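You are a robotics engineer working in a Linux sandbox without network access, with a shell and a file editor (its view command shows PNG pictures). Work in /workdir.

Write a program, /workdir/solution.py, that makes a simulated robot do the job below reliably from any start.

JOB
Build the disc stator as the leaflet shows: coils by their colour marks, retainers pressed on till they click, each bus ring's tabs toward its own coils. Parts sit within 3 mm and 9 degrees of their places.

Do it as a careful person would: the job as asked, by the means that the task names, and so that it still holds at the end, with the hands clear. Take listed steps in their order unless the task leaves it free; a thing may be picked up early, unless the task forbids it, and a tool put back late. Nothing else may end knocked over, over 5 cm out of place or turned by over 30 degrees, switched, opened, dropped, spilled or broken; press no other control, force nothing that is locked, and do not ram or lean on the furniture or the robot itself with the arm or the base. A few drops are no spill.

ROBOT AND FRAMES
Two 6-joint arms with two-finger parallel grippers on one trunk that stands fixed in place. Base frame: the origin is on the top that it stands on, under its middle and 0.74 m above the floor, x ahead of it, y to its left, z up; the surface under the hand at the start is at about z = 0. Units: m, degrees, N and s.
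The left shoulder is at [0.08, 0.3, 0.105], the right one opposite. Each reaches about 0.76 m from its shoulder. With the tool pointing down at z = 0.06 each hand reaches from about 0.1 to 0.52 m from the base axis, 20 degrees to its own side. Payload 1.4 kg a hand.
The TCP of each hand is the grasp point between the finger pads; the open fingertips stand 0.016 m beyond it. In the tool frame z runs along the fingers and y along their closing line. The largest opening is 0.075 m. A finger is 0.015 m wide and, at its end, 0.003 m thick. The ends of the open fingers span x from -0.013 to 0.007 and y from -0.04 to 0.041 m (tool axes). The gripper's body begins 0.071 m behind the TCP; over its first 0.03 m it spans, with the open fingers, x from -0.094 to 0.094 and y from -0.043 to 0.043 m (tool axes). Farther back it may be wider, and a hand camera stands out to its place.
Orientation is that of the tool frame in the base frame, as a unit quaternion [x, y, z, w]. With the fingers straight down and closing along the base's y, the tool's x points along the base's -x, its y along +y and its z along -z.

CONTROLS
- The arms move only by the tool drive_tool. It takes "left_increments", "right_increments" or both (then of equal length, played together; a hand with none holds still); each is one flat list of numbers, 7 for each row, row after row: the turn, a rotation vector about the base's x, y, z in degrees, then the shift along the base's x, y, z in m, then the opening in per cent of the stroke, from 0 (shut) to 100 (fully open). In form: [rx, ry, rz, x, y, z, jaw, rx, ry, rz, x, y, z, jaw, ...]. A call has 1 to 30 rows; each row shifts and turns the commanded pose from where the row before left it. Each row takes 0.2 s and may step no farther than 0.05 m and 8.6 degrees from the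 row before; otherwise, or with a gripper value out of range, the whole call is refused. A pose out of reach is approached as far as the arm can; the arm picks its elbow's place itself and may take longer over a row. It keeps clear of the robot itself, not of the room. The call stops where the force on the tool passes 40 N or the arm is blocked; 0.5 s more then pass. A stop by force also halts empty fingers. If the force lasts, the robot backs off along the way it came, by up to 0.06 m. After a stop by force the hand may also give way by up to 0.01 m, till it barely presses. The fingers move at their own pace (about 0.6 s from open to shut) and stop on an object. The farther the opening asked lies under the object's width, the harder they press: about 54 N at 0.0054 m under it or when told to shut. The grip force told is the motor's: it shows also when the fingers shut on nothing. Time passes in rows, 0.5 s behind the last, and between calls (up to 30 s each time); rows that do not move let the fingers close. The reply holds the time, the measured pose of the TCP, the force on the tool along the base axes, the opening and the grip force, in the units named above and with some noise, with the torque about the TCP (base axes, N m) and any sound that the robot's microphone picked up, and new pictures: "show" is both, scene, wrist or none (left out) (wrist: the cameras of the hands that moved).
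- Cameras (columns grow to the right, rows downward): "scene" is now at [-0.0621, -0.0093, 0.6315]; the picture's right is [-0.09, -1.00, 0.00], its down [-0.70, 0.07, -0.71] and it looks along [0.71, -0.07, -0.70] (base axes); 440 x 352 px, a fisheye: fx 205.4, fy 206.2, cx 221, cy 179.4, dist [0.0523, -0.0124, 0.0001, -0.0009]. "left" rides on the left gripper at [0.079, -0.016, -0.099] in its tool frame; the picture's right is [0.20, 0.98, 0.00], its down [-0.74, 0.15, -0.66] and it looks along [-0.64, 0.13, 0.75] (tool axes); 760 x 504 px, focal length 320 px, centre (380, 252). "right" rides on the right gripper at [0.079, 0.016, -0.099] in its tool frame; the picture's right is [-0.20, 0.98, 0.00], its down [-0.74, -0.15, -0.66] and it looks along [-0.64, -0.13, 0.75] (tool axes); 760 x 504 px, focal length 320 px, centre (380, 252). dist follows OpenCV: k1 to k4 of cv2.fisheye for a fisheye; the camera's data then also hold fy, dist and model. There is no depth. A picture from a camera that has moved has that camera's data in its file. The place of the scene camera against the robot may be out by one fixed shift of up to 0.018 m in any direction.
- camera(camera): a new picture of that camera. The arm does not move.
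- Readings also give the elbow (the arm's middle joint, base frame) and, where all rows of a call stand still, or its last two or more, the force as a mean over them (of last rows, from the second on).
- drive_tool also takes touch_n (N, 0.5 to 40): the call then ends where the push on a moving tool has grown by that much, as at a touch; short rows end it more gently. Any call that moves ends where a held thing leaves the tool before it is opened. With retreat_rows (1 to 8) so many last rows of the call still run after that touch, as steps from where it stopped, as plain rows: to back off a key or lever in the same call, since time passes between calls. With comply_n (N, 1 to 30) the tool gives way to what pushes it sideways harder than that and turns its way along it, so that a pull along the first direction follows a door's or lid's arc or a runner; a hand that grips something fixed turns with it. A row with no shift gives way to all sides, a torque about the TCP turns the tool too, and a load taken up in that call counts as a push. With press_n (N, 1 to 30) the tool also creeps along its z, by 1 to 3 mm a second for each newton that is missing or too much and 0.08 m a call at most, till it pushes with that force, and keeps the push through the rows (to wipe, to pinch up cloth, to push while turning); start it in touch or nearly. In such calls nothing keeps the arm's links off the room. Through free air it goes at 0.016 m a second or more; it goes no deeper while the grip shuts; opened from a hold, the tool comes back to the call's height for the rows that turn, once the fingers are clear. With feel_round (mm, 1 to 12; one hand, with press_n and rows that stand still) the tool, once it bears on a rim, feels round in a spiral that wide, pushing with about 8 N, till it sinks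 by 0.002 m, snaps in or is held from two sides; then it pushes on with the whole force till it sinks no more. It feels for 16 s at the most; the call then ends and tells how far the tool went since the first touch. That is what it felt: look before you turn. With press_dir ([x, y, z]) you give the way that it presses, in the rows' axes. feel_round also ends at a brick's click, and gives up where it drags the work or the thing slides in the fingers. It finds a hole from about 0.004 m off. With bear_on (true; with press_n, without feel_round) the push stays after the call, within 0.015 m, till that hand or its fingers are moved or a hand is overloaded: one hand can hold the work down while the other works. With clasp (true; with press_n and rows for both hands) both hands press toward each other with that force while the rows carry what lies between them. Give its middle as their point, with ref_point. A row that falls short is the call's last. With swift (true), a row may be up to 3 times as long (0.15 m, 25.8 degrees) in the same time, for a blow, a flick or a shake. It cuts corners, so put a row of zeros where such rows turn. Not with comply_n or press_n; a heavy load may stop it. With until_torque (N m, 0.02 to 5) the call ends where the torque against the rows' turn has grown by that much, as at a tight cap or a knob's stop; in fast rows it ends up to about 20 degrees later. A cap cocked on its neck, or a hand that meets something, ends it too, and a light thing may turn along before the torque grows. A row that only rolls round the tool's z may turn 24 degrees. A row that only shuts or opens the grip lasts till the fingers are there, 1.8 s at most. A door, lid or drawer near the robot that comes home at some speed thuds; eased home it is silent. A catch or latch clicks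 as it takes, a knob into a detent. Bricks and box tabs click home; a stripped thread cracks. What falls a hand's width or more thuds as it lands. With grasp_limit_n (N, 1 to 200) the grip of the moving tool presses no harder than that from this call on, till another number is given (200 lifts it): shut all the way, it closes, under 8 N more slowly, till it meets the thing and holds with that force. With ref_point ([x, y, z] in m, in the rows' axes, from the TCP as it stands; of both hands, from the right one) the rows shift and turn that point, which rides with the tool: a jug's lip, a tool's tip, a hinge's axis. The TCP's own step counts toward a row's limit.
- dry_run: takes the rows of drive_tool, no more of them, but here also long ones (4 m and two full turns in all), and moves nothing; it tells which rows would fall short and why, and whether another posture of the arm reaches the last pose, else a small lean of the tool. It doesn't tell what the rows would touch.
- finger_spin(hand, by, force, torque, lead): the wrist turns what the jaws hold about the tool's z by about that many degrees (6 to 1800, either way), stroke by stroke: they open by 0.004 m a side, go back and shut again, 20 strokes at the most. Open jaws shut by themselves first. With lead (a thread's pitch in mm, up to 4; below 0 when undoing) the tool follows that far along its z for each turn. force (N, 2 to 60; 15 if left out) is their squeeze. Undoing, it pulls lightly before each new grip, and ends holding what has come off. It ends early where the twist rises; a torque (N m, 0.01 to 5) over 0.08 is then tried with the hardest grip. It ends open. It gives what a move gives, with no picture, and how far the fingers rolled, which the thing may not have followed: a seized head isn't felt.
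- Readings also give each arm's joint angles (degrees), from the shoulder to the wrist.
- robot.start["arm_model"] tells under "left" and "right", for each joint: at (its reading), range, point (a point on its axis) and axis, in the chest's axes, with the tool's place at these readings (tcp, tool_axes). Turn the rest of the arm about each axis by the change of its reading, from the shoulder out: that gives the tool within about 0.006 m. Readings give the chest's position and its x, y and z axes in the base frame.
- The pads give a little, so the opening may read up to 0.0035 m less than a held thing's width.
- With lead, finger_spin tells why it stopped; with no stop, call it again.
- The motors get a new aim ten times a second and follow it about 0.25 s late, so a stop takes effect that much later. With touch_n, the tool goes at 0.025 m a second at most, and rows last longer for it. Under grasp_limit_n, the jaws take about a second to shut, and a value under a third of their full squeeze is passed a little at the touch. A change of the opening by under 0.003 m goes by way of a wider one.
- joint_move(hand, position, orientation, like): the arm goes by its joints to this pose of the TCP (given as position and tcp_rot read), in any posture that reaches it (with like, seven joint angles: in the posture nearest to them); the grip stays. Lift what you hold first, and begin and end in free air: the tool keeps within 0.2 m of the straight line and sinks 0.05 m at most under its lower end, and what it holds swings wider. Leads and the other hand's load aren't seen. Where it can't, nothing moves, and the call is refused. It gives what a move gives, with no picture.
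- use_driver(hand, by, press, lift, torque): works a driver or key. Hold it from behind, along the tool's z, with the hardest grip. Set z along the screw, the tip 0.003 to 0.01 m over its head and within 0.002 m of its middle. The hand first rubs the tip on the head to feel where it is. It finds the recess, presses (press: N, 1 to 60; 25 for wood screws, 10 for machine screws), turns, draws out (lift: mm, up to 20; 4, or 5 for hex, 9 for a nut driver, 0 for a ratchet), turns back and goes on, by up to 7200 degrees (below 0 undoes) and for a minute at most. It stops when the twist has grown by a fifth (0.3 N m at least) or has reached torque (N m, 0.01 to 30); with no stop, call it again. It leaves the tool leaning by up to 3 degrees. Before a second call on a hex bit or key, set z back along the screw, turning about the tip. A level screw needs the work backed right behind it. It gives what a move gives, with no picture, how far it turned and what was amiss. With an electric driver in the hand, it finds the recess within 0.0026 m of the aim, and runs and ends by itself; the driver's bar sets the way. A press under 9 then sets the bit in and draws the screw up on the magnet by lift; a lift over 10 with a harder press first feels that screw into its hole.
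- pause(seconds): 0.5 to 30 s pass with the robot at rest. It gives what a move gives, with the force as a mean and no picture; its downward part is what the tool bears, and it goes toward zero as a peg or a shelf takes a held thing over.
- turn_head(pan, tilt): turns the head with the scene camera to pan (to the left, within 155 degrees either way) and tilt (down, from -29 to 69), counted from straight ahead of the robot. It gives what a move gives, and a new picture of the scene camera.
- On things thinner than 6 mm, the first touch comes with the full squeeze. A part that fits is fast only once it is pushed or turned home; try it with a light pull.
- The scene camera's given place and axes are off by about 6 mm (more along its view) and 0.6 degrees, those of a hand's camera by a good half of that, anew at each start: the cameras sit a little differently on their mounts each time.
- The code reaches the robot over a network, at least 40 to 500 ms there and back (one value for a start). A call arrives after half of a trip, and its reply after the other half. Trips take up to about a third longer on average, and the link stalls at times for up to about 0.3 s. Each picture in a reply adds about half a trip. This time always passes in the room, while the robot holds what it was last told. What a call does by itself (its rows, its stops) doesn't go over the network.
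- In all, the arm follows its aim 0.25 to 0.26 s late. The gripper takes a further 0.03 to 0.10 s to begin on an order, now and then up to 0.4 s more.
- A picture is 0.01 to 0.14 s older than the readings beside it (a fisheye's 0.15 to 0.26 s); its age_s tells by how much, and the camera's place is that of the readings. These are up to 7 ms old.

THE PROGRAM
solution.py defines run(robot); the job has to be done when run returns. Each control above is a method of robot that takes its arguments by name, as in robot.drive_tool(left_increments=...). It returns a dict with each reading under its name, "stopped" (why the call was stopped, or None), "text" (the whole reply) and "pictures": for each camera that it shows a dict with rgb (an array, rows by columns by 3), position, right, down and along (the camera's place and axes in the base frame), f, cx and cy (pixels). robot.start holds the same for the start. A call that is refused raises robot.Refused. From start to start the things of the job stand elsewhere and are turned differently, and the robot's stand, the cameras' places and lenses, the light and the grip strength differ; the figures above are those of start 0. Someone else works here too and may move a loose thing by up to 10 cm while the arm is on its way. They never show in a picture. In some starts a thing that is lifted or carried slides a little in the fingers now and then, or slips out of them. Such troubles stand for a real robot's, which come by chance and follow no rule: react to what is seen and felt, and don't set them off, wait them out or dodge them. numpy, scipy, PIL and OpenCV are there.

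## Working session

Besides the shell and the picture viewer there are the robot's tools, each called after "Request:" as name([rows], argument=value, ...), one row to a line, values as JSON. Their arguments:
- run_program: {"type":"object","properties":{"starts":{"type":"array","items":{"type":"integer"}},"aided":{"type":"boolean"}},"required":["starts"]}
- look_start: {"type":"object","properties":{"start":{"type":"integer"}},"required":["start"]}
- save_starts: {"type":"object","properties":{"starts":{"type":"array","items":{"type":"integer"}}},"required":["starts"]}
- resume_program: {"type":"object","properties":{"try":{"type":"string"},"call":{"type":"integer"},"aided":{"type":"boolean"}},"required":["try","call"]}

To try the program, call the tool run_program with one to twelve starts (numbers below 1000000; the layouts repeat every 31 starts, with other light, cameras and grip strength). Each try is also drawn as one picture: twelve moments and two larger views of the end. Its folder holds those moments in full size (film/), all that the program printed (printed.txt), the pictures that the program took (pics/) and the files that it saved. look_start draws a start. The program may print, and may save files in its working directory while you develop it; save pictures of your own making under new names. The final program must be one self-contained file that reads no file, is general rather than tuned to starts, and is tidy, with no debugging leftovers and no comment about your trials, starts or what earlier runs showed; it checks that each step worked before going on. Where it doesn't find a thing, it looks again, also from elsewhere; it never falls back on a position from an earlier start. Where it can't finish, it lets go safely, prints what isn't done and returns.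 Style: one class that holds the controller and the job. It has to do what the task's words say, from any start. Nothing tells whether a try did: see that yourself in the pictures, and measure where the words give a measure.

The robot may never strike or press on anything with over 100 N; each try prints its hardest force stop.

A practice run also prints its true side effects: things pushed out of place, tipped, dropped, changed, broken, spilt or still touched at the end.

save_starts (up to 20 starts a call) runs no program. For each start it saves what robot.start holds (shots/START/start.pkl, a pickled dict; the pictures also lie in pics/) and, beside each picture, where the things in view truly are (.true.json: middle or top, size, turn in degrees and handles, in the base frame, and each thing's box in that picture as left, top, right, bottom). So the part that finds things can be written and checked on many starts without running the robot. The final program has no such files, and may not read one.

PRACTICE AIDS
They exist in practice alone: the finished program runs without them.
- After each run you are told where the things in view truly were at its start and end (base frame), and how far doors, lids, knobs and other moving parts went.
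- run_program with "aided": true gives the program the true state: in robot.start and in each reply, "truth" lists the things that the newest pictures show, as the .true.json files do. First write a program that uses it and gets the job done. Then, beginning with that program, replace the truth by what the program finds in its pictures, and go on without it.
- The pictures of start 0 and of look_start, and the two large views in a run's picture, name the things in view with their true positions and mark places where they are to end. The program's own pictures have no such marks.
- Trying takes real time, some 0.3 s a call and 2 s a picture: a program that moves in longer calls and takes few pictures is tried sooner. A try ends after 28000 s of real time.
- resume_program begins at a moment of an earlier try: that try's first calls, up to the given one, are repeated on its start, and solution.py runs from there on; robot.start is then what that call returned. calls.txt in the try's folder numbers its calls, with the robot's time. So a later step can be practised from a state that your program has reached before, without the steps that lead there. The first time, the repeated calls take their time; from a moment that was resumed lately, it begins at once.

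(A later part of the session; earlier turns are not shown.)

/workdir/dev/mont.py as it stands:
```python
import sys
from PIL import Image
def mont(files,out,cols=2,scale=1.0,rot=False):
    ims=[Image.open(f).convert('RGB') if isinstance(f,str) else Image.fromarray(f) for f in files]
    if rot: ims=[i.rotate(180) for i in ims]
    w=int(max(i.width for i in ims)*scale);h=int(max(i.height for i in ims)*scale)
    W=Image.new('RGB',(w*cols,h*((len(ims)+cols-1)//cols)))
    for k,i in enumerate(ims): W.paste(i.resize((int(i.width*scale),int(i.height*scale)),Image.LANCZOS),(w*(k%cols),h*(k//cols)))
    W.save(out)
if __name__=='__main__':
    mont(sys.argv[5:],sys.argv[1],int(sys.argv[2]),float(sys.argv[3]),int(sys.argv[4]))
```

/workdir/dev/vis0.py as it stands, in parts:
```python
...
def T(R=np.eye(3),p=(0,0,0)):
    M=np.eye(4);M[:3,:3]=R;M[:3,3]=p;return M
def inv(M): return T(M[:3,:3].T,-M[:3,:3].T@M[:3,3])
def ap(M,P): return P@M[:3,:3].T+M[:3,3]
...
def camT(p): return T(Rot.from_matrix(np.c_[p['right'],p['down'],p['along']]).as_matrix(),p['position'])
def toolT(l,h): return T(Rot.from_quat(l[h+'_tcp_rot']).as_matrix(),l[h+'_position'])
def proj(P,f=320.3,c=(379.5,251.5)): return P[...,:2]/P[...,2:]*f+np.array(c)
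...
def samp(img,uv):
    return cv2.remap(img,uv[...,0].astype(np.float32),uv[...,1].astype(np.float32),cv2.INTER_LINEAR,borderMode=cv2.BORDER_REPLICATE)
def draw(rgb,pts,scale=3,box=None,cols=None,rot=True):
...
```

Request:
run_program(starts=[0], aided=true)

```text
start 0: the program ran to its end; ended at 52 s after 42 calls; force stops 0; side effects: none; picture: runs/007_start0/film.png
truly, at the start (base frame, m): red coil middle [0.279, 0.255, 0.016], turned -112.0 degrees; blue coil middle [0.295, 0.453, 0.016], turned -147.0 degrees; blue coil middle [0.404, 0.217, 0.016], turned -14.0 degrees; red coil middle [0.487, 0.355, 0.016], turned -97.0 degrees; yellow coil middle [0.399, 0.371, 0.016], turned -2.0 degrees; red bus ring middle [0.536, -0.26, 0.004], turned 101.0 degrees; yellow bus ring middle [0.337, -0.374, 0.004], turned 71.0 degrees; blue bus ring middle [0.193, -0.174, 0.004], turned -128.0 degrees; coil retainer middle [0.187, 0.02, 0.006], turned 146.0 degrees; coil retainer middle [0.394, -0.1, 0.006], turned -157.0 degrees; coil retainer middle [0.26, -0.099, 0.006], turned 152.0 degrees; coil retainer middle [0.383, -0.152, 0.006], turned -175.0 degrees; coil retainer middle [0.491, -0.116, 0.006], turned -172.0 degrees; coil retainer middle [0.312, -0.204, 0.006], turned -123.0 degrees; stator yoke middle [0.32, 0.08, 0.034], turned -90.0 degrees; leaflet middle [0.648, 0.08, 0.133], turned -86.0 degrees
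truly, at the end (base frame, m): red coil middle [0.279, 0.255, 0.016], turned -112.0 degrees; yellow coil middle [0.148, 0.343, 0.016], turned 110.0 degrees; blue coil middle [0.295, 0.453, 0.016], turned -147.0 degrees; blue coil middle [0.404, 0.217, 0.016], turned -14.0 degrees; red coil middle [0.487, 0.355, 0.016], turned -97.0 degrees; yellow coil middle [0.399, 0.371, 0.016], turned -2.0 degrees; red bus ring middle [0.536, -0.26, 0.004], turned 101.0 degrees; yellow bus ring middle [0.337, -0.374, 0.004], turned 71.0 degrees; blue bus ring middle [0.193, -0.174, 0.004], turned -128.0 degrees; coil retainer middle [0.187, 0.02, 0.006], turned 146.0 degrees; coil retainer middle [0.394, -0.1, 0.006], turned -157.0 degrees; coil retainer middle [0.26, -0.099, 0.006], turned 152.0 degrees; coil retainer middle [0.383, -0.152, 0.006], turned -175.0 degrees; coil retainer middle [0.491, -0.116, 0.006], turned -172.0 degrees; coil retainer middle [0.312, -0.204, 0.006], turned -123.0 degrees; stator yoke middle [0.32, 0.08, 0.034], turned -90.0 degrees
mm [-3.5  3.3 -1.7] rot err [ 0.05  0.37 -0.25] F [1.0, 0.0, -0.3] w 0.06 None
right t 27.5 cmd [ 0.45 -0.3   0.3 ] err mm [-3.6  3.5 -1.7] rot err [ 0.07  0.27 -0.09] F [1.3, -0.6, 0.6] w 0.0449 None
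right t 29.6 cmd [ 0.45 -0.3   0.3 ] err mm [-3.5  3.5 -1.7] rot err [ 0.07  0.27 -0.09] F [0.4, -0.5, 0.5] w 0.03 None
right t 31.6 cmd [ 0.45 -0.3   0.3 ] err mm [-3.5  3.6 -1.7] rot err [ 0.07  0.27 -0.09] F [0.7, -1.1, 1.0] w 0.0151 None
right t 33.6 cmd [ 0.45 -0.3   0.3 ] err mm [-3.5  3.6 -1.7] rot err [ 0.07  0.27 -0.09] F [0.5, 0.2, -0.3] w 0.0 None
right t 36.2 cmd [ 0.4  -0.25  0.15] err mm [ 0.3 -1.2  1.1] rot err [-0.23 -0.39 -0.04] F [0.4, -1.1, -0.6] w 0.034 None
left t 38.7 cmd [0.33 0.05 0.13] err mm [ 1.4 -0.3 -3.1] rot err [ 0.23 -0.46 -0.34] F [-1.1, 1.1, -1.5] w 0.0338 None
right t 41.2 cmd [ 0.33 -0.12  0.13] err mm [-1.1  1.7 -1.6] rot err [ 0.02 -0.21 -0.53] F [-1.6, -1.2, -1.2] w 0.0751 None
right t 42.9 cmd [ 0.33 -0.08  0.14] err mm [-1.2  0.7 -0.9] rot err [-0.17 -0.19 -0.62] F [-0.1, -0.3, 0.1] w 0.0751 None
left t 44.9 cmd [0.33 0.05 0.13] err mm [-0.1  0.  -2. ] rot err [ 0.12 -0.3  14.73] F [-0.1, 1.0, -0.3] w 0.0338 None
left t 46.1 cmd [0.33 0.05 0.13] err mm [ 0.  -0.1 -1.9] rot err [ 0.   -0.34 59.73] F [0.3, 0.7, -0.3] w 0.0338 None
left t 47.4 cmd [0.33 0.05 0.13] err mm [ 0.  -0.1 -1.9] rot err [ -0.14  -0.35 104.73] F [-0.1, 0.6, 0.0] w 0.0338 None
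left t 51.4 cmd [0.33 0.05 0.13] err mm [-44.4  30.3   1.4] rot err [ 8.91  5.94 21.84] F [-14.3, 8.4, 0.9] w 0.0338 None
time: 51.4
left_position: [0.2856, 0.0803, 0.1314]
left_tcp_rot: [-0.549, 0.831, 0.091, -0.018]
left_ft_force: [-14.3, 8.4, 0.9]
left_wrist_torque: [-0.8, -1.29, -1.53]
left_grip_width: 0.0338
left_grasp_force: 0.0
left_joint angles: [37.2, 16.3, 0.0, 84.7, 89.5, 91.5, 104.4]
left_elbow: [0.1367, 0.2442, 0.3607]
left hand out of reach, approached as far as the arm can: row 15 (row 15: joint 6 at its end (1 is at the shoulder); short by 0.001 m and 6.0 degrees)
right_position: [0.3573, -0.0884, 0.1409]
right_tcp_rot: [-0.684, 0.701, 0.091, 0.181]
right_ft_force: [11.7, -9.0, -0.9]
right_wrist_torque: [0.73, 1.13, -0.14]
right_grip_width: 0.0737
right_grasp_force: 0.2
right_joint angles: [34.5, 8.4, 0.0, 92.2, 60.2, 76.3, -51.7]
right_elbow: [0.1085, -0.2682, 0.365]
left joints allow a turn about the tool's z of: [110.0, 0.0]
chest position: [0.0001, -0.0001, 0.105]
chest axes: [[1.0, 0.0, 0.0], [0.0, 1.0, 0.0], [0.0, 0.0, 1.0]]
head pan, tilt: [-5.4, 44.8]
```

```bash
cd /workdir/dev; python3 - <<'E'
import pickle,numpy as np,glob
from mont import mont
f=sorted(glob.glob('../runs/*/log.pkl'))[-1];print(f)
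L=pickle.load(open(f,'rb'))
I=[l['pictures'][l['cam']]['rgb'] for l in L]
I=[(255*(i/255)**0.6).astype(np.uint8) for i in I]
mont([I[i] for i in (3,5,12,14)],'../view/a.png',2,1,True)
E
```

```text
../runs/007_start0/log.pkl
```

View /workdir/view/a.png

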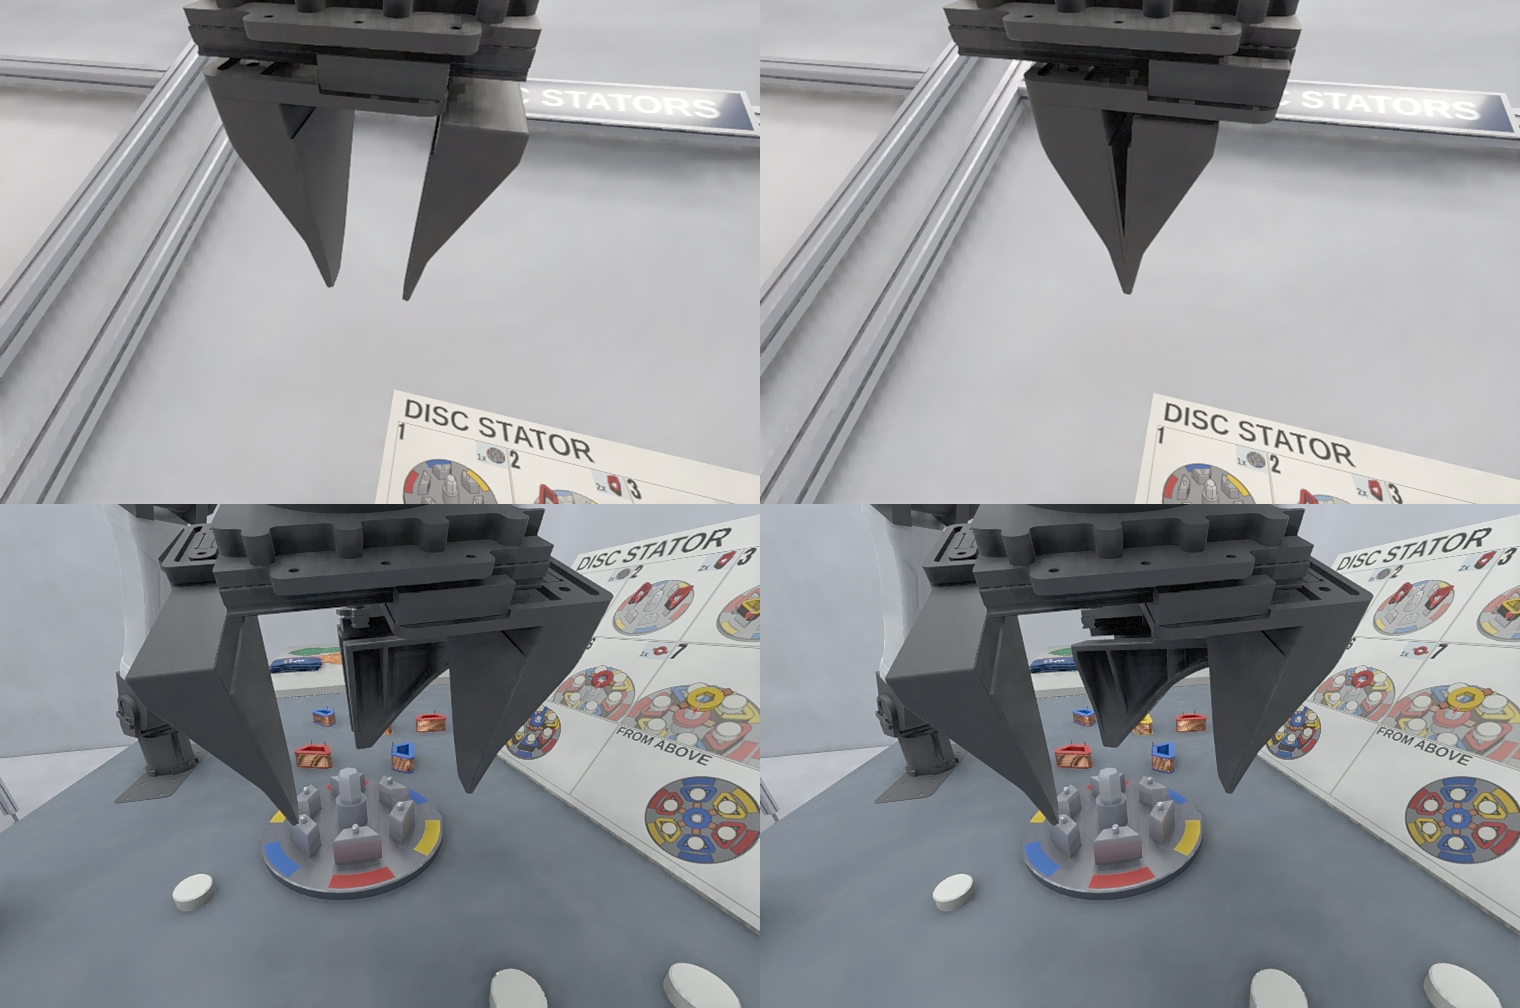

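```bash
cd /workdir/dev; cat > fing2.py <<'E'
from vis0 import *
L=pickle.load(open('../runs/007_start0/log.pkl','rb'))
np.set_printoptions(suppress=True,linewidth=200)
for h in('left','right'):
    ls=[l for l in L if l['cam']==h and l['tag']=='open'][:5]
    X=inv(toolT(ls[0],h))@camT(ls[0]['pictures'][h]); c=X[:3,3]; print(h,c)
    for th in np.arange(33,62,1.5) if 1 else []:
        d=np.array([-np.sin(np.radians(th)),0,np.cos(np.radians(th))])
        s=np.arange(-1,1,0.0005); rows=[]
        for l in ls:
            g=cv2.cvtColor(l['pictures'][h]['rgb'],cv2.COLOR_RGB2GRAY).astype(np.float32)
            P=c+0.1*(d+s[:,None]*np.array([0,1,0])); u=proj(ap(inv(X),P)); v=samp(g,u[None])[0]
            m=v<(np.median(v[v>90])+30)/2; e=np.where(m[1:]!=m[:-1])[0]
            if len(e)==4: rows.append(np.r_[l[h+'_grip_width']/2,s[e]+0.00025])
        if len(rows)<3: continue
        rows=np.array(rows); o=[]
        for k,sg in enumerate((-1,-1,1,1)):
            a,b=np.polyfit(sg*rows[:,0],rows[:,1+k],1); dist=1/a; y=b*dist+c[1]; p=c+dist*d
            o.append('(%6.1f %6.1f %6.1f)'%(p[0]*1e3,y*1e3,p[2]*1e3))
        print(th,len(rows),*o)
E
python3 fing2.py
```

```text
left [ 0.07880042 -0.01659206 -0.09921264]
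right [ 0.0787729   0.01697467 -0.0989652 ]
46.5 3 (   7.2  -17.5  -31.0) ( -25.5   -1.2   -0.0) ( -26.0    0.4    0.5) (   6.7   17.6  -30.6)
48.0 3 (   6.6  -19.5  -34.0) ( -28.6   -1.6   -2.3) ( -28.1    0.5   -2.8) (   6.4   19.2  -33.8)
49.5 4 (   7.1  -20.4  -37.7) ( -29.9   -1.2   -6.1) ( -30.4    0.7   -5.7) (   6.6   20.5  -37.3)
51.0 4 (   6.3  -22.4  -40.3) ( -33.9   -2.0   -7.7) ( -32.6    0.8   -8.8) (   6.5   21.9  -40.4)
52.5 5 (   6.2  -23.2  -43.3) ( -36.3   -2.1  -10.7) ( -30.3    0.3  -15.3) (   6.5   23.2  -43.5)
54.0 5 (   5.7  -24.0  -45.8) ( -38.5   -2.1  -13.8) ( -32.4    0.5  -18.2) (   6.6   24.4  -46.5)
55.5 5 (   5.4  -24.1  -48.6) ( -49.2   -4.6  -11.0) ( -35.4    0.7  -20.5) (   6.3   24.9  -49.1)
57.0 5 (   5.4  -24.1  -51.3) ( -56.5   -6.1  -11.1) ( -38.2    1.0  -23.0) (   6.3   24.9  -51.9)
58.5 5 (   5.4  -24.1  -54.0) ( -62.7   -7.1  -12.2) ( -41.3    1.1  -25.4) (   6.0   25.0  -54.4)
```

```bash
cd /workdir/dev; cat > fing2.py <<'E'
from vis0 import *
L=pickle.load(open('../runs/007_start0/log.pkl','rb'))
np.set_printoptions(suppress=True,linewidth=200)
for h in('left','right'):
    ls=[l for l in L if l['cam']==h and l['tag']=='open'][:5]
    X=inv(toolT(ls[0],h))@camT(ls[0]['pictures'][h]); c=X[:3,3]; print(h,c,[l[h+'_grip_width'] for l in ls])
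    for th in np.r_[np.arange(29,40,0.75),np.arange(40,58,2)]:
        d=np.array([-np.sin(np.radians(th)),0,np.cos(np.radians(th))])
        s=np.arange(-1,1,0.0005); rows=[]
        for l in ls:
            g=cv2.cvtColor(l['pictures'][h]['rgb'],cv2.COLOR_RGB2GRAY).astype(np.float32)
            P=c+0.1*(d+s[:,None]*np.array([0,1,0])); u=proj(ap(inv(X),P)); v=samp(g,u[None])[0]
            m=v<95; e=np.where(m[1:]!=m[:-1])[0]
            if len(e)==4: rows.append(np.r_[l[h+'_grip_width']/2,s[e]+0.00025])
        if len(rows)<3: continue
        rows=np.array(rows); o=[]
        for k,sg in enumerate((-1,-1,1,1)):
            a,b=np.polyfit(sg*rows[:,0],rows[:,1+k],1); dist=1/a; y=b*dist+c[1]; p=c+dist*d
            o.append('(%6.1f %6.1f %6.1f)'%(p[0]*1e3,y*1e3,p[2]*1e3))
        print(th,len(rows),*o)
    print(g[::60,::100])
E
python3 fing2.py
```

```text
left [ 0.07880042 -0.01659206 -0.09921264] [0.0749, 0.0601, 0.0449, 0.0298, 0.015]
[[194. 200. 135.  99. 148. 159. 156.  74.]
 [155. 161. 208. 210. 158. 161. 153. 117.]
 [158. 161. 160. 158. 156. 156. 147. 133.]
 [156. 157. 160. 161. 159. 166.  91. 117.]
 [156. 160. 163. 170. 171. 166. 124. 104.]
 [155. 153. 165. 165.  42. 159. 149. 174.]
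 [ 85.  65.  76.  27.  33.  32. 106. 178.]
 [153. 163. 151.  25.  22.  26. 150. 101.]
 [161. 165. 168.  38.  32.  29. 152. 152.]]
right [ 0.0787729   0.01697467 -0.0989652 ] [0.0748, 0.06, 0.0449, 0.03, 0.0151]
46.0 3 (   7.1  -17.2  -29.7) ( -24.6   -1.1    0.9) ( -24.1    0.2    0.4) (   6.6   17.2  -29.3)
48.0 3 (   6.6  -19.6  -34.0) ( -28.6   -1.6   -2.3) ( -28.1    0.4   -2.8) (   6.4   19.2  -33.8)
50.0 4 (   6.8  -21.1  -38.6) ( -31.6   -1.6   -6.4) ( -31.1    0.7   -6.7) (   6.6   21.0  -38.4)
52.0 4 (   6.2  -23.0  -42.3) ( -35.8   -2.1   -9.4) ( -34.1    0.9  -10.8) (   6.5   22.8  -42.5)
54.0 4 (   5.7  -24.0  -45.9) ( -38.6   -2.1  -13.7) ( -30.4    0.5  -19.7) (   6.6   24.4  -46.5)
56.0 5 (   5.4  -24.1  -49.5) ( -60.2   -7.4   -5.2) ( -36.0    0.7  -21.5) (   6.2   25.0  -50.0)
[[153. 146.  88. 142. 146. 146. 187. 101.]
 [158. 152. 102. 146. 152. 148. 189. 162.]
 [158. 160. 138. 146. 148. 158. 160. 160.]
 [153. 161. 154. 150. 158. 158. 161. 165.]
 [151. 159. 156. 146.  27. 163. 165. 163.]
 [156. 158. 154.  27. 170. 166. 147. 136.]
 [166. 153. 164.  24.  91.  43.  84. 170.]
 [171. 167. 161.   5.  25.   5. 164. 162.]
 [160. 164. 168.   7.  59. 168. 181. 169.]]
```

```bash
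cd /workdir/dev; cat > fing2.py <<'E'
from vis0 import *
L=pickle.load(open('../runs/007_start0/log.pkl','rb'))
np.set_printoptions(suppress=True,linewidth=200)
for h in('left','right'):
    ls=[l for l in L if l['cam']==h and l['tag']=='open'][:5]
    X=inv(toolT(ls[0],h))@camT(ls[0]['pictures'][h]); c=X[:3,3]; print(h,c,[l[h+'_grip_width'] for l in ls])
    for th in np.r_[np.arange(31,40,0.75),np.arange(40,56,2)]:
        d=np.array([-np.sin(np.radians(th)),0,np.cos(np.radians(th))])
        s=np.arange(-1.0,1.0,0.0002); rows=[]
        for l in ls:
            g=cv2.cvtColor(l['pictures'][h]['rgb'],cv2.COLOR_RGB2GRAY).astype(np.float32)
            P=c+0.1*(d+s[:,None]*np.array([0,1,0])); u=proj(ap(inv(X),P)); v=samp(g,u[None])[0]
            m=v<95; m[0]=m[-1]=False; e=np.where(m[1:]!=m[:-1])[0].reshape(-1,2)
            e=np.array([k for k in e if v[k[0]:k[1]+1].min()<55]).ravel()
            if len(e)==4: rows.append(np.r_[l[h+'_grip_width']/2,s[e]+0.0001])
        if len(rows)<3: continue
        rows=np.array(rows); o=[]
        for k,sg in enumerate((-1,-1,1,1)):
            a,b=np.polyfit(sg*rows[:,0],rows[:,1+k],1); dist=1/a; y=b*dist+c[1]; p=c+dist*d
            o.append('(%6.1f %6.1f %6.1f)'%(p[0]*1e3,y*1e3,p[2]*1e3))
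        print(th,len(rows),*o)
from mont import mont
I=[L[i]['pictures'][L[i]['cam']]['rgb'] for i in (0,3,6,9)]
mont([(255*(i[170:290,270:500]/255)**0.6).astype(np.uint8) for i in I]+[(255*(L[i]['pictures']['right']['rgb'][240:400,280:470]/255)**0.5).astype(np.uint8) for i in (12,13)],'../view/a.png',2,3.4,True)
E
python3 fing2.py
```

```text
left [ 0.07880042 -0.01659206 -0.09921264] [0.0749, 0.0601, 0.0449, 0.0298, 0.015]
34.0 3 (   5.5    0.1    9.4) (   2.6    3.9   13.8) (   1.9    4.1   14.8) (   5.8    7.9    9.0)
35.5 3 (   5.4   -1.0    3.8) (  -2.5    3.8   14.7) (  -2.5    4.0   14.7) (   5.4    9.2    3.8)
36.25 4 (   5.3   -1.5    1.1) (  -2.5    4.1   11.6) (  -5.1    4.3   15.3) (   5.6    9.5    0.7)
38.5 4 (   5.4   -2.9   -7.0) (  -7.3    4.0    9.1) (  -9.3    4.4   11.5) (   5.5   10.9   -7.1)
40.0 5 (   5.6   -3.8  -11.9) (  -6.4    4.3    2.3) ( -11.6    4.3    8.6) (   5.7   11.8  -12.1)
42.0 5 (   5.6   -6.2  -17.9) (  -9.4    4.3   -1.2) ( -15.0    4.3    5.0) (   5.7   14.1  -18.0)
44.0 5 (   5.6   -8.5  -23.4) ( -12.6    4.2   -4.6) ( -18.3    4.3    1.3) (   5.9   16.3  -23.8)
46.0 5 (   5.6  -10.7  -28.5) ( -14.9    4.1   -8.7) ( -21.7    4.6   -2.2) (   6.3   18.2  -29.2)
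48.0 5 (   5.5  -12.7  -33.3) ( -17.2    4.0  -12.8) ( -24.6    4.6   -6.1) (   7.6   19.3  -35.1)
50.0 5 (   5.6  -14.6  -37.8) ( -19.7    3.8  -16.5) ( -28.1    4.9   -9.5) (   6.5   21.9  -38.5)
52.0 5 (   5.6  -16.3  -42.0) ( -22.1    3.7  -20.4) ( -31.5    5.1  -13.0) (   5.7   24.2  -42.1)
54.0 5 (   5.6  -18.0  -46.0) ( -24.3    3.6  -24.3) ( -34.2    5.2  -17.1) (   5.3   26.2  -45.8)
right [ 0.0787729   0.01697467 -0.0989652 ] [0.0748, 0.06, 0.0449, 0.03, 0.0151]
42.0 5 (   6.6  -13.6  -18.8) ( -17.6   -0.6    8.0) ( -15.3   -0.6    5.5) (   6.6   12.7  -18.9)
44.0 3 (   7.2  -14.9  -24.9) ( -21.1   -0.9    4.5) ( -21.3    0.0    4.6) (   6.5   15.1  -24.1)
46.0 4 (   6.5  -17.7  -29.1) ( -24.4   -1.1    0.7) ( -24.5    0.2    0.7) (   6.7   17.1  -29.4)
48.0 4 (   7.0  -19.2  -34.4) ( -28.1   -1.4   -2.7) ( -27.8    0.4   -3.0) (   6.6   19.1  -34.0)
50.0 5 (   6.6  -21.3  -38.4) ( -31.6   -1.6   -6.3) ( -26.6    0.1  -10.6) (   6.5   21.0  -38.3)
52.0 5 (   5.8  -23.4  -42.0) ( -35.4   -1.9   -9.8) ( -29.4    0.3  -14.5) (   6.6   22.7  -42.6)
54.0 5 (   5.7  -24.0  -45.9) ( -38.6   -2.0  -13.7) ( -32.6    0.5  -18.0) (   6.7   24.4  -46.6)
```

View /workdir/view/a.png

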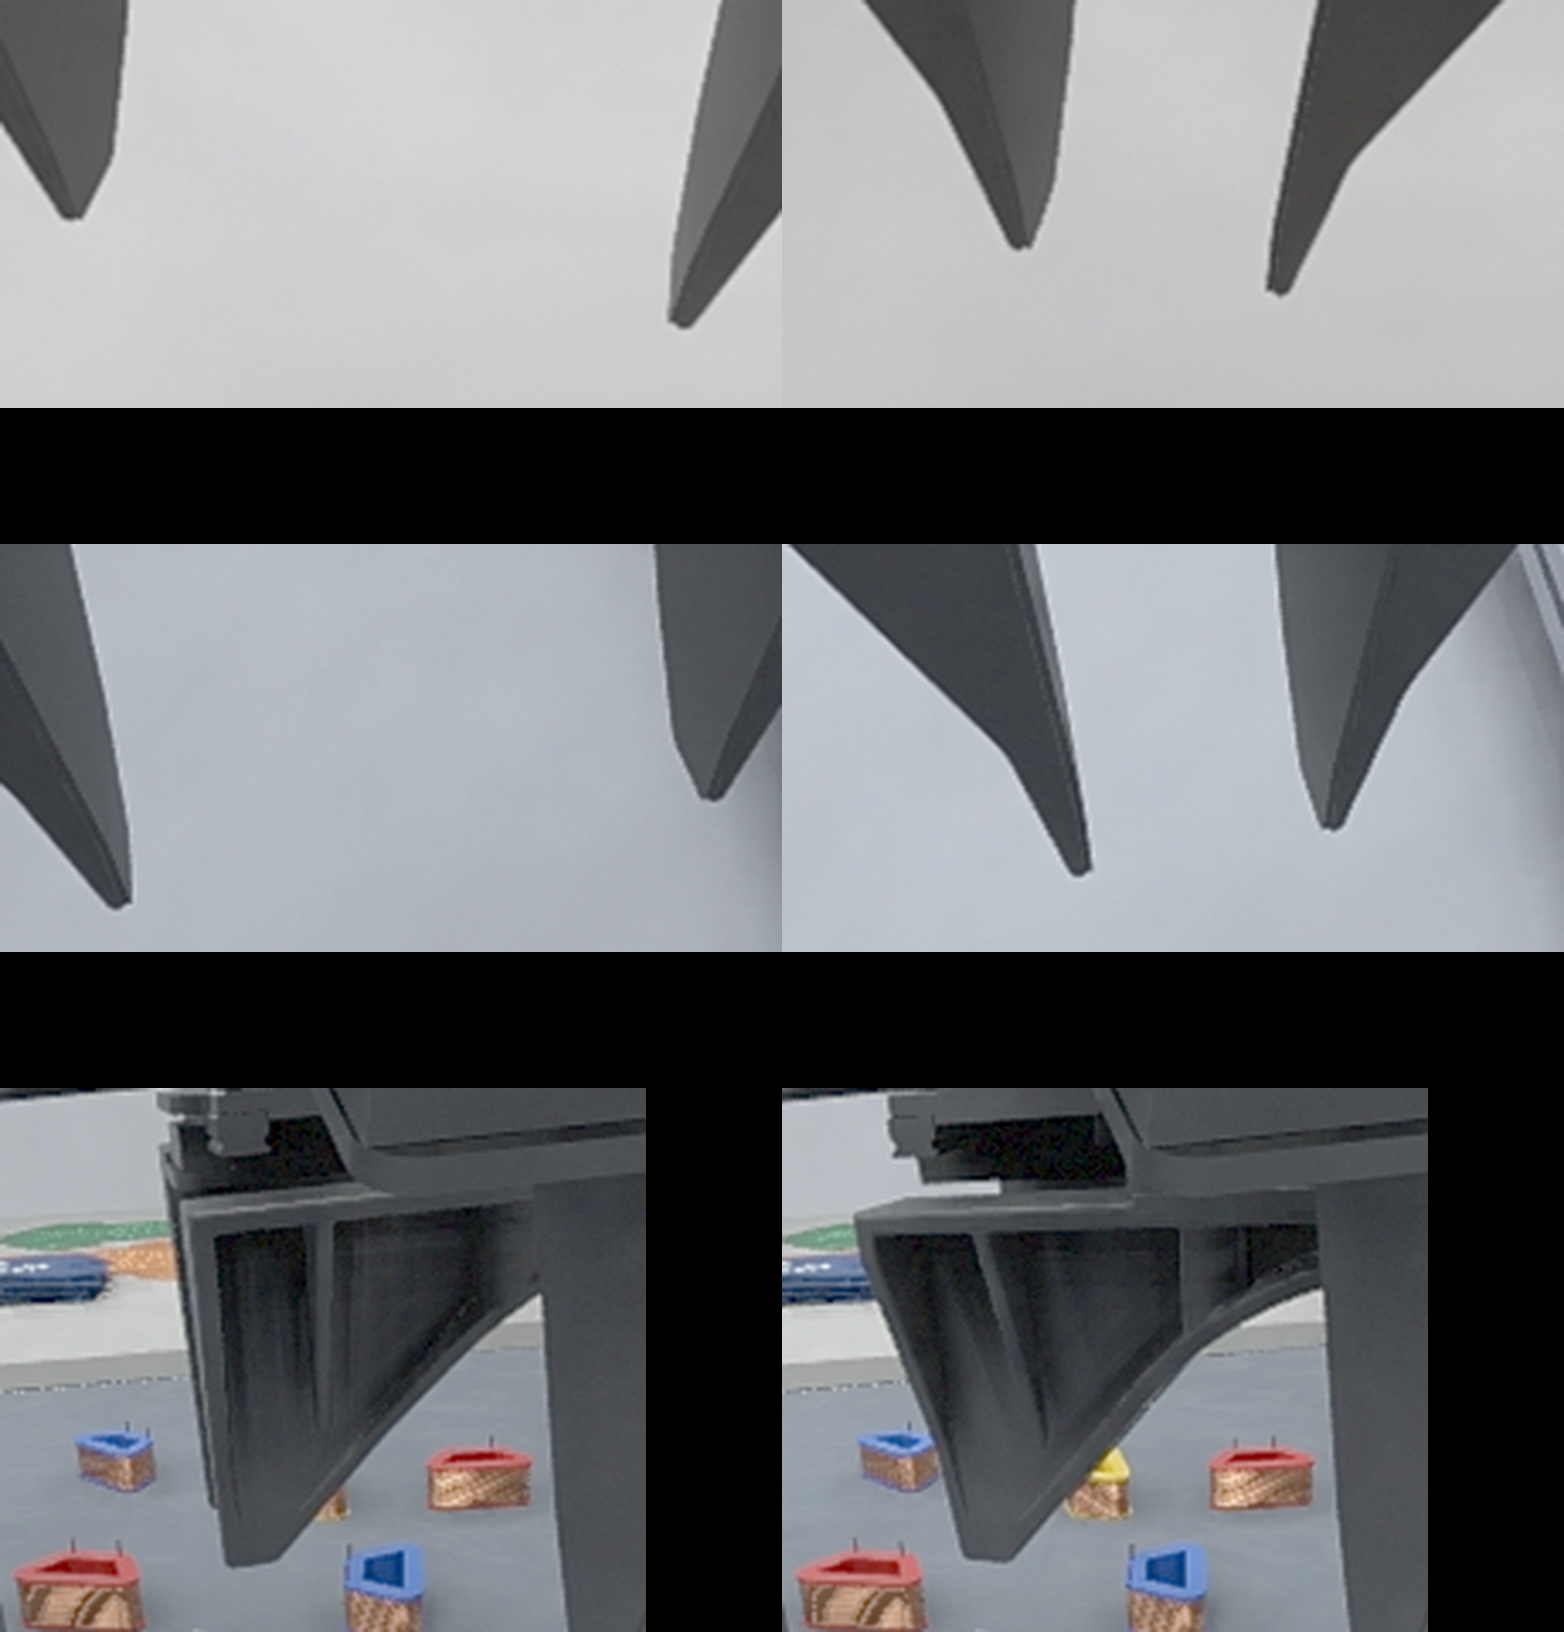

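```bash
cd /workdir/dev; cat > geo.py <<'E'
from types import SimpleNamespace as NS
import cv2
import numpy as np
from scipy.spatial import ConvexHull
from scipy.spatial.transform import Rotation
MM=1e-3
RED,YELLOW,BLUE,WHITE,COPPER,DARK,PLAIN=range(7)
def frame(turn=None,place=(0,0,0)):
    pose=np.eye(4)
    if turn is not None: pose[:3,:3]=turn
    pose[:3,3]=place
    return pose
def inverse(pose): return frame(pose[:3,:3].T,-pose[:3,:3].T@pose[:3,3])
def apply(pose,points): return points@pose[:3,:3].T+pose[:3,3]
def spin(v): return cv2.Rodrigues(np.asarray(v,float))[0]
def flat(x=0,y=0,z=0,yaw=0): return frame(spin([0,0,np.radians(yaw)]),(x,y,z))
def nudge(s): return frame(spin(s[3:]),s[:3])
def offset(pose): return np.r_[pose[:3,3],Rotation.from_matrix(pose[:3,:3]).as_rotvec()]
def arc(radius,start,end,count,centre=(0,0)):
    a=np.radians(np.linspace(start,end,count))
    return np.c_[np.cos(a),np.sin(a)]*radius+centre
def polygon(radius,sides): return arc(radius,0,360,sides+1)[:-1]
def trapezoid(inner,outer,short,long): return np.array([[inner,-short],[outer,-long],[outer,long],[inner,short]])
def lifted(outline,z): return np.c_[outline,np.full(len(outline),z)]*MM
def solid(*corners):
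    return np.unique(ConvexHull(np.vstack(corners)).equations.round(6),axis=0)
def prism(outline,bottom,top): return solid(lifted(outline,bottom),lifted(outline,top))
def edges(corners,counts,shade,plane=(0,0,1),closed=True,sharp=1,facing=0,trim=0.12):
    """rows: point, along, outward, shade, sharp, facing"""
    rows=[]
    ends=np.roll(corners,-1,axis=0)
    for a,b,n in zip(corners if closed else corners[:-1],ends,np.broadcast_to(counts,len(corners)-(not closed))):
        along=(b-a)/np.linalg.norm(b-a); out=np.cross(along,plane); out/=np.linalg.norm(out)
        for t in (np.linspace(trim,1-trim,n) if n>1 else [0.5]*n):
            rows.append(np.r_[a+t*(b-a),along,out,shade,sharp,facing])
    return np.array(rows)
def rounded(window,width,steps):
    out=[]
    for k,c in enumerate(window):
        a,b=c-window[k-1],window[(k+1)%4]-c
        s=np.degrees(np.arctan2(-a[0],a[1])); e=s+(np.degrees(np.arctan2(-b[0],b[1]))-s)%360
        out.append(arc(width,s,e,steps+1,c))
    return np.vstack(out)
def moved(pose,rows):
    rows=rows.copy(); rows[:,:3]=apply(pose,rows[:,:3]); rows[:,3:6]=rows[:,3:6]@pose[:3,:3].T; rows[:,6:9]=rows[:,6:9]@pose[:3,:3].T
    return rows
D=dict(ri=73.2,ro=87.3,ha=18.,zt=34.,t0=44.1,t1=58.2,s0=10.3,s1=18.6,hx=8.7,zh=67.,
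 w0=-9.,w1=9.2,h0=11.6,h1=21.8,fw=7.3,ch=24.,ft=1.5,
 rr=22.,rh=8.,hr=12.5,tw=6.,tl=33.,tz=4.,
 kr=14.,kt=13.2,kh=12.,kc=0.8,
 xn=6.,f0=2.3,f1=7.8,z1=-12.,f2=22.,xa=-5.5,xb=-31.5,zf=16.)
def yoke(D):
    d=NS(**D); rows=[];bodies=[]
    for k in range(6):
        seat=flat(yaw=60*k)
        mark=np.vstack([arc(d.ro,-d.ha,d.ha,17),arc(d.ri,d.ha,-d.ha,15)])
        top=trapezoid(d.t0,d.t1,d.s0,d.s1)
        rows+=[moved(seat,edges(lifted(mark,10),[1]*16+[6]+[1]*14+[6],k%3,trim=0.18)),moved(seat,edges(lifted(top,d.zt),[5,10,5,6],PLAIN,sharp=0))]
        base=trapezoid(42.7,59.5,11.2,20.5)
        bodies+=[solid(*[apply(seat,c) for c in(lifted(base,10),lifted(base,29),lifted(top,d.zt))]),solid(*[apply(seat,lifted(polygon(3.3,8)+(51,0),z)) for z in(34,41)])]
    rows.append(edges(lifted(polygon(d.hx,6),d.zh),4,PLAIN,sharp=0,trim=0.2))
    bodies+=[prism(polygon(15.3,12),10,37),solid(lifted(polygon(11.6,6),37),lifted(polygon(11.6,6),60),lifted(polygon(d.hx,6),d.zh))]
    return NS(edges=np.vstack(rows),bodies=bodies)
def coil(D,c):
    d=NS(**D); window=trapezoid(d.w0,d.w1,d.h0,d.h1); outer=rounded(window,d.fw,3); n=[0,0,0,9,1,1,1,18,1,1,1,9,0,0,0,10]
    rows=[edges(lifted(outer,d.ch),n,c,facing=-1,trim=0.05),edges(lifted(outer,d.ch-d.ft),n,c,facing=1,trim=0.05),edges(lifted(outer,0),n,c,facing=1,sharp=0,trim=0.05),
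          edges(lifted(window[::-1],d.ch),[7,14,7,8],c,sharp=0)]
    bodies=[prism(outer,0,d.ch)]+[prism(polygon(1,4)+(-12.6,y),d.ch,31) for y in(-10,10)]
    return NS(edges=np.vstack(rows),bodies=bodies)
def ring(D,c):
    d=NS(**D); rim=polygon(d.rr,60); tab=np.array([[23,-d.tw],[d.tl,-d.tw],[d.tl,d.tw],[23,d.tw]])
    rows=[edges(lifted(rim,d.rh),1,c,facing=-1),edges(lifted(rim,d.rh),1,c,facing=1,sharp=0),edges(lifted(rim,0),1,c,facing=1),edges(lifted(polygon(d.hr,6)[::-1],d.rh),6,c,sharp=0,trim=0.15)]
    rows+=[edges(lifted(s*tab,d.tz),5,COPPER,closed=False,trim=0.2) for s in(1,-1)]
    return NS(edges=np.vstack(rows),bodies=[prism(polygon(d.rr,24),0,d.rh),prism(np.vstack([tab,-tab]),d.tz-1,d.tz)])
def retainer(D):
    d=NS(**D); rim=polygon(d.kr,60)
    rows=[edges(lifted(polygon(d.kt,60),d.kh),1,WHITE,facing=-1),edges(lifted(rim,d.kh-d.kc),1,WHITE,facing=1,sharp=0),edges(lifted(rim,0),1,WHITE,facing=1)]
    return NS(edges=np.vstack(rows),bodies=[solid(lifted(polygon(d.kr,24),0),lifted(polygon(d.kr,24),d.kh-d.kc),lifted(polygon(d.kt,24),d.kh))])
def fingers(D,width,side):
    d=NS(**D); rows=[];bodies=[]
    for s in(-1,1):
        def at(*p): return np.array(p)*(1,s,1)*MM+(0,s*width/2,0)
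        outer=at((d.xn,d.f0,d.zf),(d.xn,d.f1,d.z1),(d.xn,d.f2,-46)); far=at((d.xn-2,0,d.zf),(d.xa,0,d.zf),(d.xb,0,-13)); near=at((d.xn,0,d.zf),(d.xn,0,-20))
        rows.append(edges(outer,[14,20],DARK,(-s,0,0),closed=False,trim=0.1))
        if s*side<width/2-0.006: rows.append(edges(far,[4,20],DARK,(0,s,0) if 0 else (0,1,0),closed=False,trim=0.15))
        bodies+=[solid(outer[:2],far,near,at((d.xa,d.f0,d.zf),(d.xb,d.f1,-13))),solid(outer[1:],far[2:],at((d.xn,0,-12),(d.xn,0,-70),(d.xn,25,-70),(d.xn,25,-50),(-80,0,-70),(-80,25,-70),(d.xb,d.f1,-13)))]
    r=np.vstack(rows); 
    inner=np.abs(np.abs(r[:,1])-width/2)<1e-6; r[:,6:9]=0; r[:,7]=np.sign(r[:,1])*np.where(inner,-1,1)
    return NS(edges=r,bodies=bodies)
def shades(rgb):
    a=rgb.astype(np.float32)+2; r,g,b=cv2.split(a); top=a.max(2); low=a.min(2)
    ramp=lambda v,lo,hi:np.clip((v-lo)/(hi-lo),0,1)
    sat=1-low/top; warm=(g-b)/np.maximum(r-b,1)
    return np.stack([ramp(1-np.maximum(g,b)/r,0.2,0.6)*ramp(warm,0.3,0.15),ramp(1-b/np.minimum(r,g*1.2),0.25,0.6)*ramp(warm,0.45,0.65),ramp(1-r/b,0.35,0.65),
        ramp(low,np.median(top)*1.0,np.median(top)*1.3)*ramp(sat,0.35,0.22),ramp(1-b/r,0.15,0.4)*ramp(warm,0.1,0.22)*ramp(warm,0.65,0.5),ramp(top,85,45),np.ones_like(r)])
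def view(pic): return NS(rgb=pic['rgb'].astype(np.float32),shades=shades(pic['rgb']),f=pic['f'],c=np.array([pic['cx']-0.5,pic['cy']-0.5]))
def project(v,p): return p[...,:2]/np.maximum(p[...,2:],1e-3)*v.f+v.c
def sample(img,uv):
    uv=uv.astype(np.float32); return cv2.remap(img,uv[...,0],uv[...,1],cv2.INTER_LINEAR,borderMode=cv2.BORDER_REPLICATE)
def hidden(points,pose,bodies,margin):
    back=inverse(pose); p=apply(back,points); out=np.zeros(len(p),bool)
    for planes in bodies:
        f0=p@planes[:,:3].T+planes[:,3]-margin; f1=back[:3,3]@planes[:,:3].T+planes[:,3]-margin
        t=f0/np.where(np.abs(f0-f1)<1e-9,1e-9,f0-f1)
        enter=np.where(f0>0,np.where(f1<=0,t,2),0).max(1); leave=np.where((f0<=0)&(f1>0),t,1).min(1)
        out|=enter<leave
    return out
def visible(v,model,pose,others):
    e=moved(pose,model.edges); p=e[:,:3]; ray=p/np.linalg.norm(p,axis=1)[:,None]; uv=project(v,p)
    face=-(ray*e[:,6:9]).sum(1)
    ok=(e[:,11]==0)|(e[:,11]*face>0.05)
    ok&=(p[:,2]>0.02)&(uv>4).all(1)&(uv<np.array(v.rgb.shape[1::-1])-5).all(1)
    ok&=~hidden(p,pose,model.bodies,-0.0003)&~hidden(p-0.012*ray,pose,model.bodies,0.0008)
    for m,q in others: ok&=~hidden(p-0.002*ray,q,m.bodies,0.001)
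    return ok
def normals(v,e):
    uv=project(v,e[:,:3]); t=project(v,e[:,:3]+1e-4*e[:,3:6])-uv; o=project(v,e[:,:3]+1e-4*e[:,6:9])-uv
    n=np.c_[t[:,1],-t[:,0]]; n/=np.linalg.norm(n,axis=1)[:,None]+1e-12
    return uv,n*np.where((n*o).sum(1)<0,-1,1)[:,None]
def measure(v,e,reach):
    uv,n=normals(v,e); s=np.arange(-reach-2.5,reach+2.6,0.5); line=uv[:,None]+s[None,:,None]*n[:,None]
    side=np.c_[-n[:,1],n[:,0]][:,None]*0.8
    rgb=(sample(v.rgb,line-side)+sample(v.rgb,line)+sample(v.rgb,line+side))/3
    like=np.zeros(line.shape[:2],np.float32)
    for k in np.unique(e[:,9]).astype(int): like[e[:,9]==k]=sample(v.shades[k],line[e[:,9]==k])
    slope=np.linalg.norm(rgb[:,2:]-rgb[:,:-2],axis=2); mid=slope[:,3:-3]
    inside,outside=like[:,:-8],like[:,8:]
    gate=np.where(e[:,10:11]>0,inside-outside,inside)
    peak=(mid>=slope[:,2:-4])&(mid>slope[:,4:-2])&(gate>0.3)&(mid>5)
    score=peak*np.sqrt(mid)*gate*np.exp(-0.5*(s[4:-4]/reach)**2)
    j=score.argmax(1); i=np.arange(len(e)); a,b,c=slope[i,j+2],slope[i,j+3],slope[i,j+4]
    shift=s[j+4]+0.25*(a-c)/np.minimum(a-2*b+c,-1e-6)
    return uv+shift[:,None]*n,n,score[i,j]>0
def fit(v,model,pose,others=(),reaches=(8,5,3,2,2),prior=(0.01,0.01,0.01,0.1,0.1,0.2)):
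    first=pose; hold=np.diag(1/np.square(prior))
    for reach in reaches:
        rows=model.edges[visible(v,model,pose,others)&((model.edges[:,10]>0)|(reach<=3))]
        if len(rows)<8: return None
        q,n,ok=measure(v,moved(pose,rows),reach); p,q,n=rows[ok,:3],q[ok],n[ok]
        scale=max(0.35,reach/5)
        for _ in range(4):
            c=apply(pose,p); res=((project(v,c)-q)*n).sum(1)
            g=(np.c_[n,-(n*c[:,:2]).sum(1)/c[:,2]]*v.f/c[:,2:])@pose[:3,:3]
            J=np.c_[g,np.cross(p,g)]; w=1/(1+(res/scale)**2)/(3*scale)**2
            info=J.T@(w[:,None]*J)
            pose=pose@nudge(-np.linalg.solve(info+hold,J.T@(w*res)+hold@offset(inverse(first)@pose)))
    good=np.abs(res)<1
    return NS(pose=pose,info=info,count=good.sum(),share=good.sum()/len(rows),res=res,rows=rows[ok],q=q,n=n)
E
cat > ba.py <<'E'
from geo import *
import vis0,pickle,sys
from mont import mont
from scipy.optimize import least_squares
np.set_printoptions(suppress=True,linewidth=200,precision=3)
L=pickle.load(open('../runs/005_start0/log.pkl','rb'))
def ba(items,build,keys,D,intr=False,rounds=3):
    # items: [view,pose,others,arg]
    for it in range(rounds):
        obs=[]
        for x in items:
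            m=build(D,x[3]); r=fit(x[0],m,x[1],x[2],(3,2,2)); x[1]=r.pose
            idx=np.where(visible(x[0],m,x[1],x[2]))[0]; q,n,ok=measure(x[0],moved(x[1],m.edges[idx]),2); obs.append((idx[ok],q[ok],n[ok]))
        nk=len(keys)+4
        def res(z):
            E=dict(D); E.update({k:D[k]+z[4+i] for i,k in enumerate(keys)}); cache={}; out=[]
            for j,(x,(idx,q,n)) in enumerate(zip(items,obs)):
                if x[3] not in cache: cache[x[3]]=build(E,x[3]).edges
                e=cache[x[3]][idx]; v=NS(f=x[0].f+z[0]*intr,c=x[0].c+z[1:3]*intr)
                out.append(((project(v,apply(x[1]@nudge(z[nk+6*j:nk+6*j+6]*MM),e[:,:3]))-q)*n).sum(1)+z[3]*intr*(e[:,9]<PLAIN))
            return out
        z=np.zeros(nk+6*len(items))
        for k in range(4):
            r0=res(z); r=np.concatenate(r0); J=np.zeros((len(r),len(z))); st=np.cumsum([0]+[len(a) for a in r0])
            for i in range(nk):
                d=z.copy(); d[i]+=1e-2; J[:,i]=(np.concatenate(res(d))-r)/1e-2
            for i in range(6):
                d=z.copy(); d[nk+i::6]+=1e-2; c=(np.concatenate(res(d))-r)/1e-2
                for j in range(len(items)): J[st[j]:st[j+1],nk+6*j+i]=c[st[j]:st[j+1]]
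            w=1/(1+(r/0.3)**2); H=J.T@(w[:,None]*J)+1e-4*np.eye(len(z)); z-=np.linalg.solve(H,J.T@(w*r)+1e-4*z)
        for i,k in enumerate(keys): D[k]=round(D[k]+z[4+i],3)
        print('intr',z[:4],{k:float(D[k]) for k in keys},'med',np.median(np.abs(r)).round(3),'inl',(np.abs(r)<1).mean().round(3),len(r))
    print('sd',np.sqrt(np.diag(np.linalg.inv(H)))[:nk]*0.2)
def over(v,m,pose,others,scale=4,pad=15):
    e=moved(pose,m.edges[visible(v,m,pose,others)]); q,n,ok=measure(v,e,2); u=project(v,e[:,:3])
    return vis0.draw(v.rgb.astype(np.uint8),[u,q[ok]],scale,np.r_[u.min(0)-pad,u.max(0)+pad].astype(int))
NOM={'left':frame(Rotation.from_matrix(np.array([[0.202,0.9794,0],[-0.7395,0.1525,-0.6556],[-0.642,0.1325,0.755]]).T).as_matrix(),(0.079,-0.0165,-0.0994)),
     'right':frame(Rotation.from_matrix(np.array([[-0.202,0.9794,0],[-0.7395,-0.1525,-0.6556],[-0.642,-0.1325,0.755]]).T).as_matrix(),(0.079,0.0165,-0.0994))}
def shiftfit(v,m,pose,others,span=30):
    e=moved(pose,m.edges[visible(v,m,pose,others)&(m.edges[:,10]>0)]); uv,n=normals(v,e)
    g=np.stack(np.meshgrid(np.arange(-span,span+1,2),np.arange(-span,span+1,2)),-1).reshape(-1,1,2); sc=0
    for k in np.unique(e[:,9]).astype(int):
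        i=e[:,9]==k; sc=sc+(sample(v.shades[k],uv[i]-2.5*n[i]+g)-sample(v.shades[k],uv[i]+2.5*n[i]+g)).sum(1)
    d=g[sc.argmax(),0]; p=pose.copy(); p[:2,3]+=d*e[:,2].mean()/v.f
    return p
if __name__=='__main__':
    X={}
    L7=pickle.load(open('../runs/007_start0/log.pkl','rb'))
    items=[]
    for l in L7:
        if l['tag']!='open' or l[l['cam']+'_grip_width']<0.02: continue
        h=l['cam']; v=view(l['pictures'][h]); arg=(l[h+'_grip_width'],NOM[h][1,3]); m=fingers(D,*arg)
        r=fit(v,m,shiftfit(v,m,inverse(NOM[h]),[]),prior=[0.005]*3+[0.005]*3); print(h,r.share,offset(inverse(r.pose)@inverse(NOM[h]))*1000); X[h]=r.pose
        items.append([v,r.pose,[],arg])
    out=[over(items[0][0],fingers(D,*items[0][3]),items[0][1],[],2)]
    pickle.dump(X,open('X0.pkl','wb'))
    items=[]
    for i,M in pickle.load(open('yk.pkl','rb'))[0]:
        items.append([view(L[i]['pictures']['left']),M,[(fingers(D,0.075,0),X['left'])],0])
    ba(items,lambda D,a:yoke(D),['ri','ha','zt','t0','t1','s0','s1','hx','zh'],D,True,2)
    out.append(over(items[0][0],yoke(D),items[0][1],items[0][2],3))
    mont(out,'../view/a.png',2,0.85)
E
python3 ba.py
```

```text
left 0.9137931034482759 [-0.358 -4.022  1.743  1.168 -0.563 -0.356]
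left 0.9396551724137931 [-0.167 -4.06   1.411  1.231 -0.765 -0.242]
left 0.9565217391304348 [-0.663 -3.88   2.275  1.033 -0.372  0.481]
left 0.9565217391304348 [-1.288 -3.699  3.191  1.312 -0.229  0.867]
right 0.9396551724137931 [-1.01   0.853 -4.805 -2.402 -0.988  1.314]
right 0.9396551724137931 [-0.912  0.856 -4.907 -2.593 -1.23   1.025]
right 0.9782608695652174 [-1.392  0.662 -3.942 -1.887 -0.63   0.111]
right 0.967391304347826 [-1.571  0.606 -3.661 -1.942 -0.541 -0.083]
intr [ 1.535 -0.017  1.101  0.266] {'ri': 73.616, 'ha': 17.851, 'zt': 34.301, 't0': 44.365, 't1': 58.281, 's0': 10.222, 's1': 18.883, 'hx': 8.809, 'zh': 67.274} med 0.116 inl 0.986 6510
intr [ 1.507 -0.01   1.127  0.252] {'ri': 73.609, 'ha': 17.855, 'zt': 34.297, 't0': 44.367, 't1': 58.28, 's0': 10.226, 's1': 18.885, 'hx': 8.811, 'zh': 67.274} med 0.117 inl 0.986 6510
sd [0.311 0.053 0.264 0.019 0.019 0.009 0.013 0.011 0.013 0.011 0.011 0.008 0.017]
```

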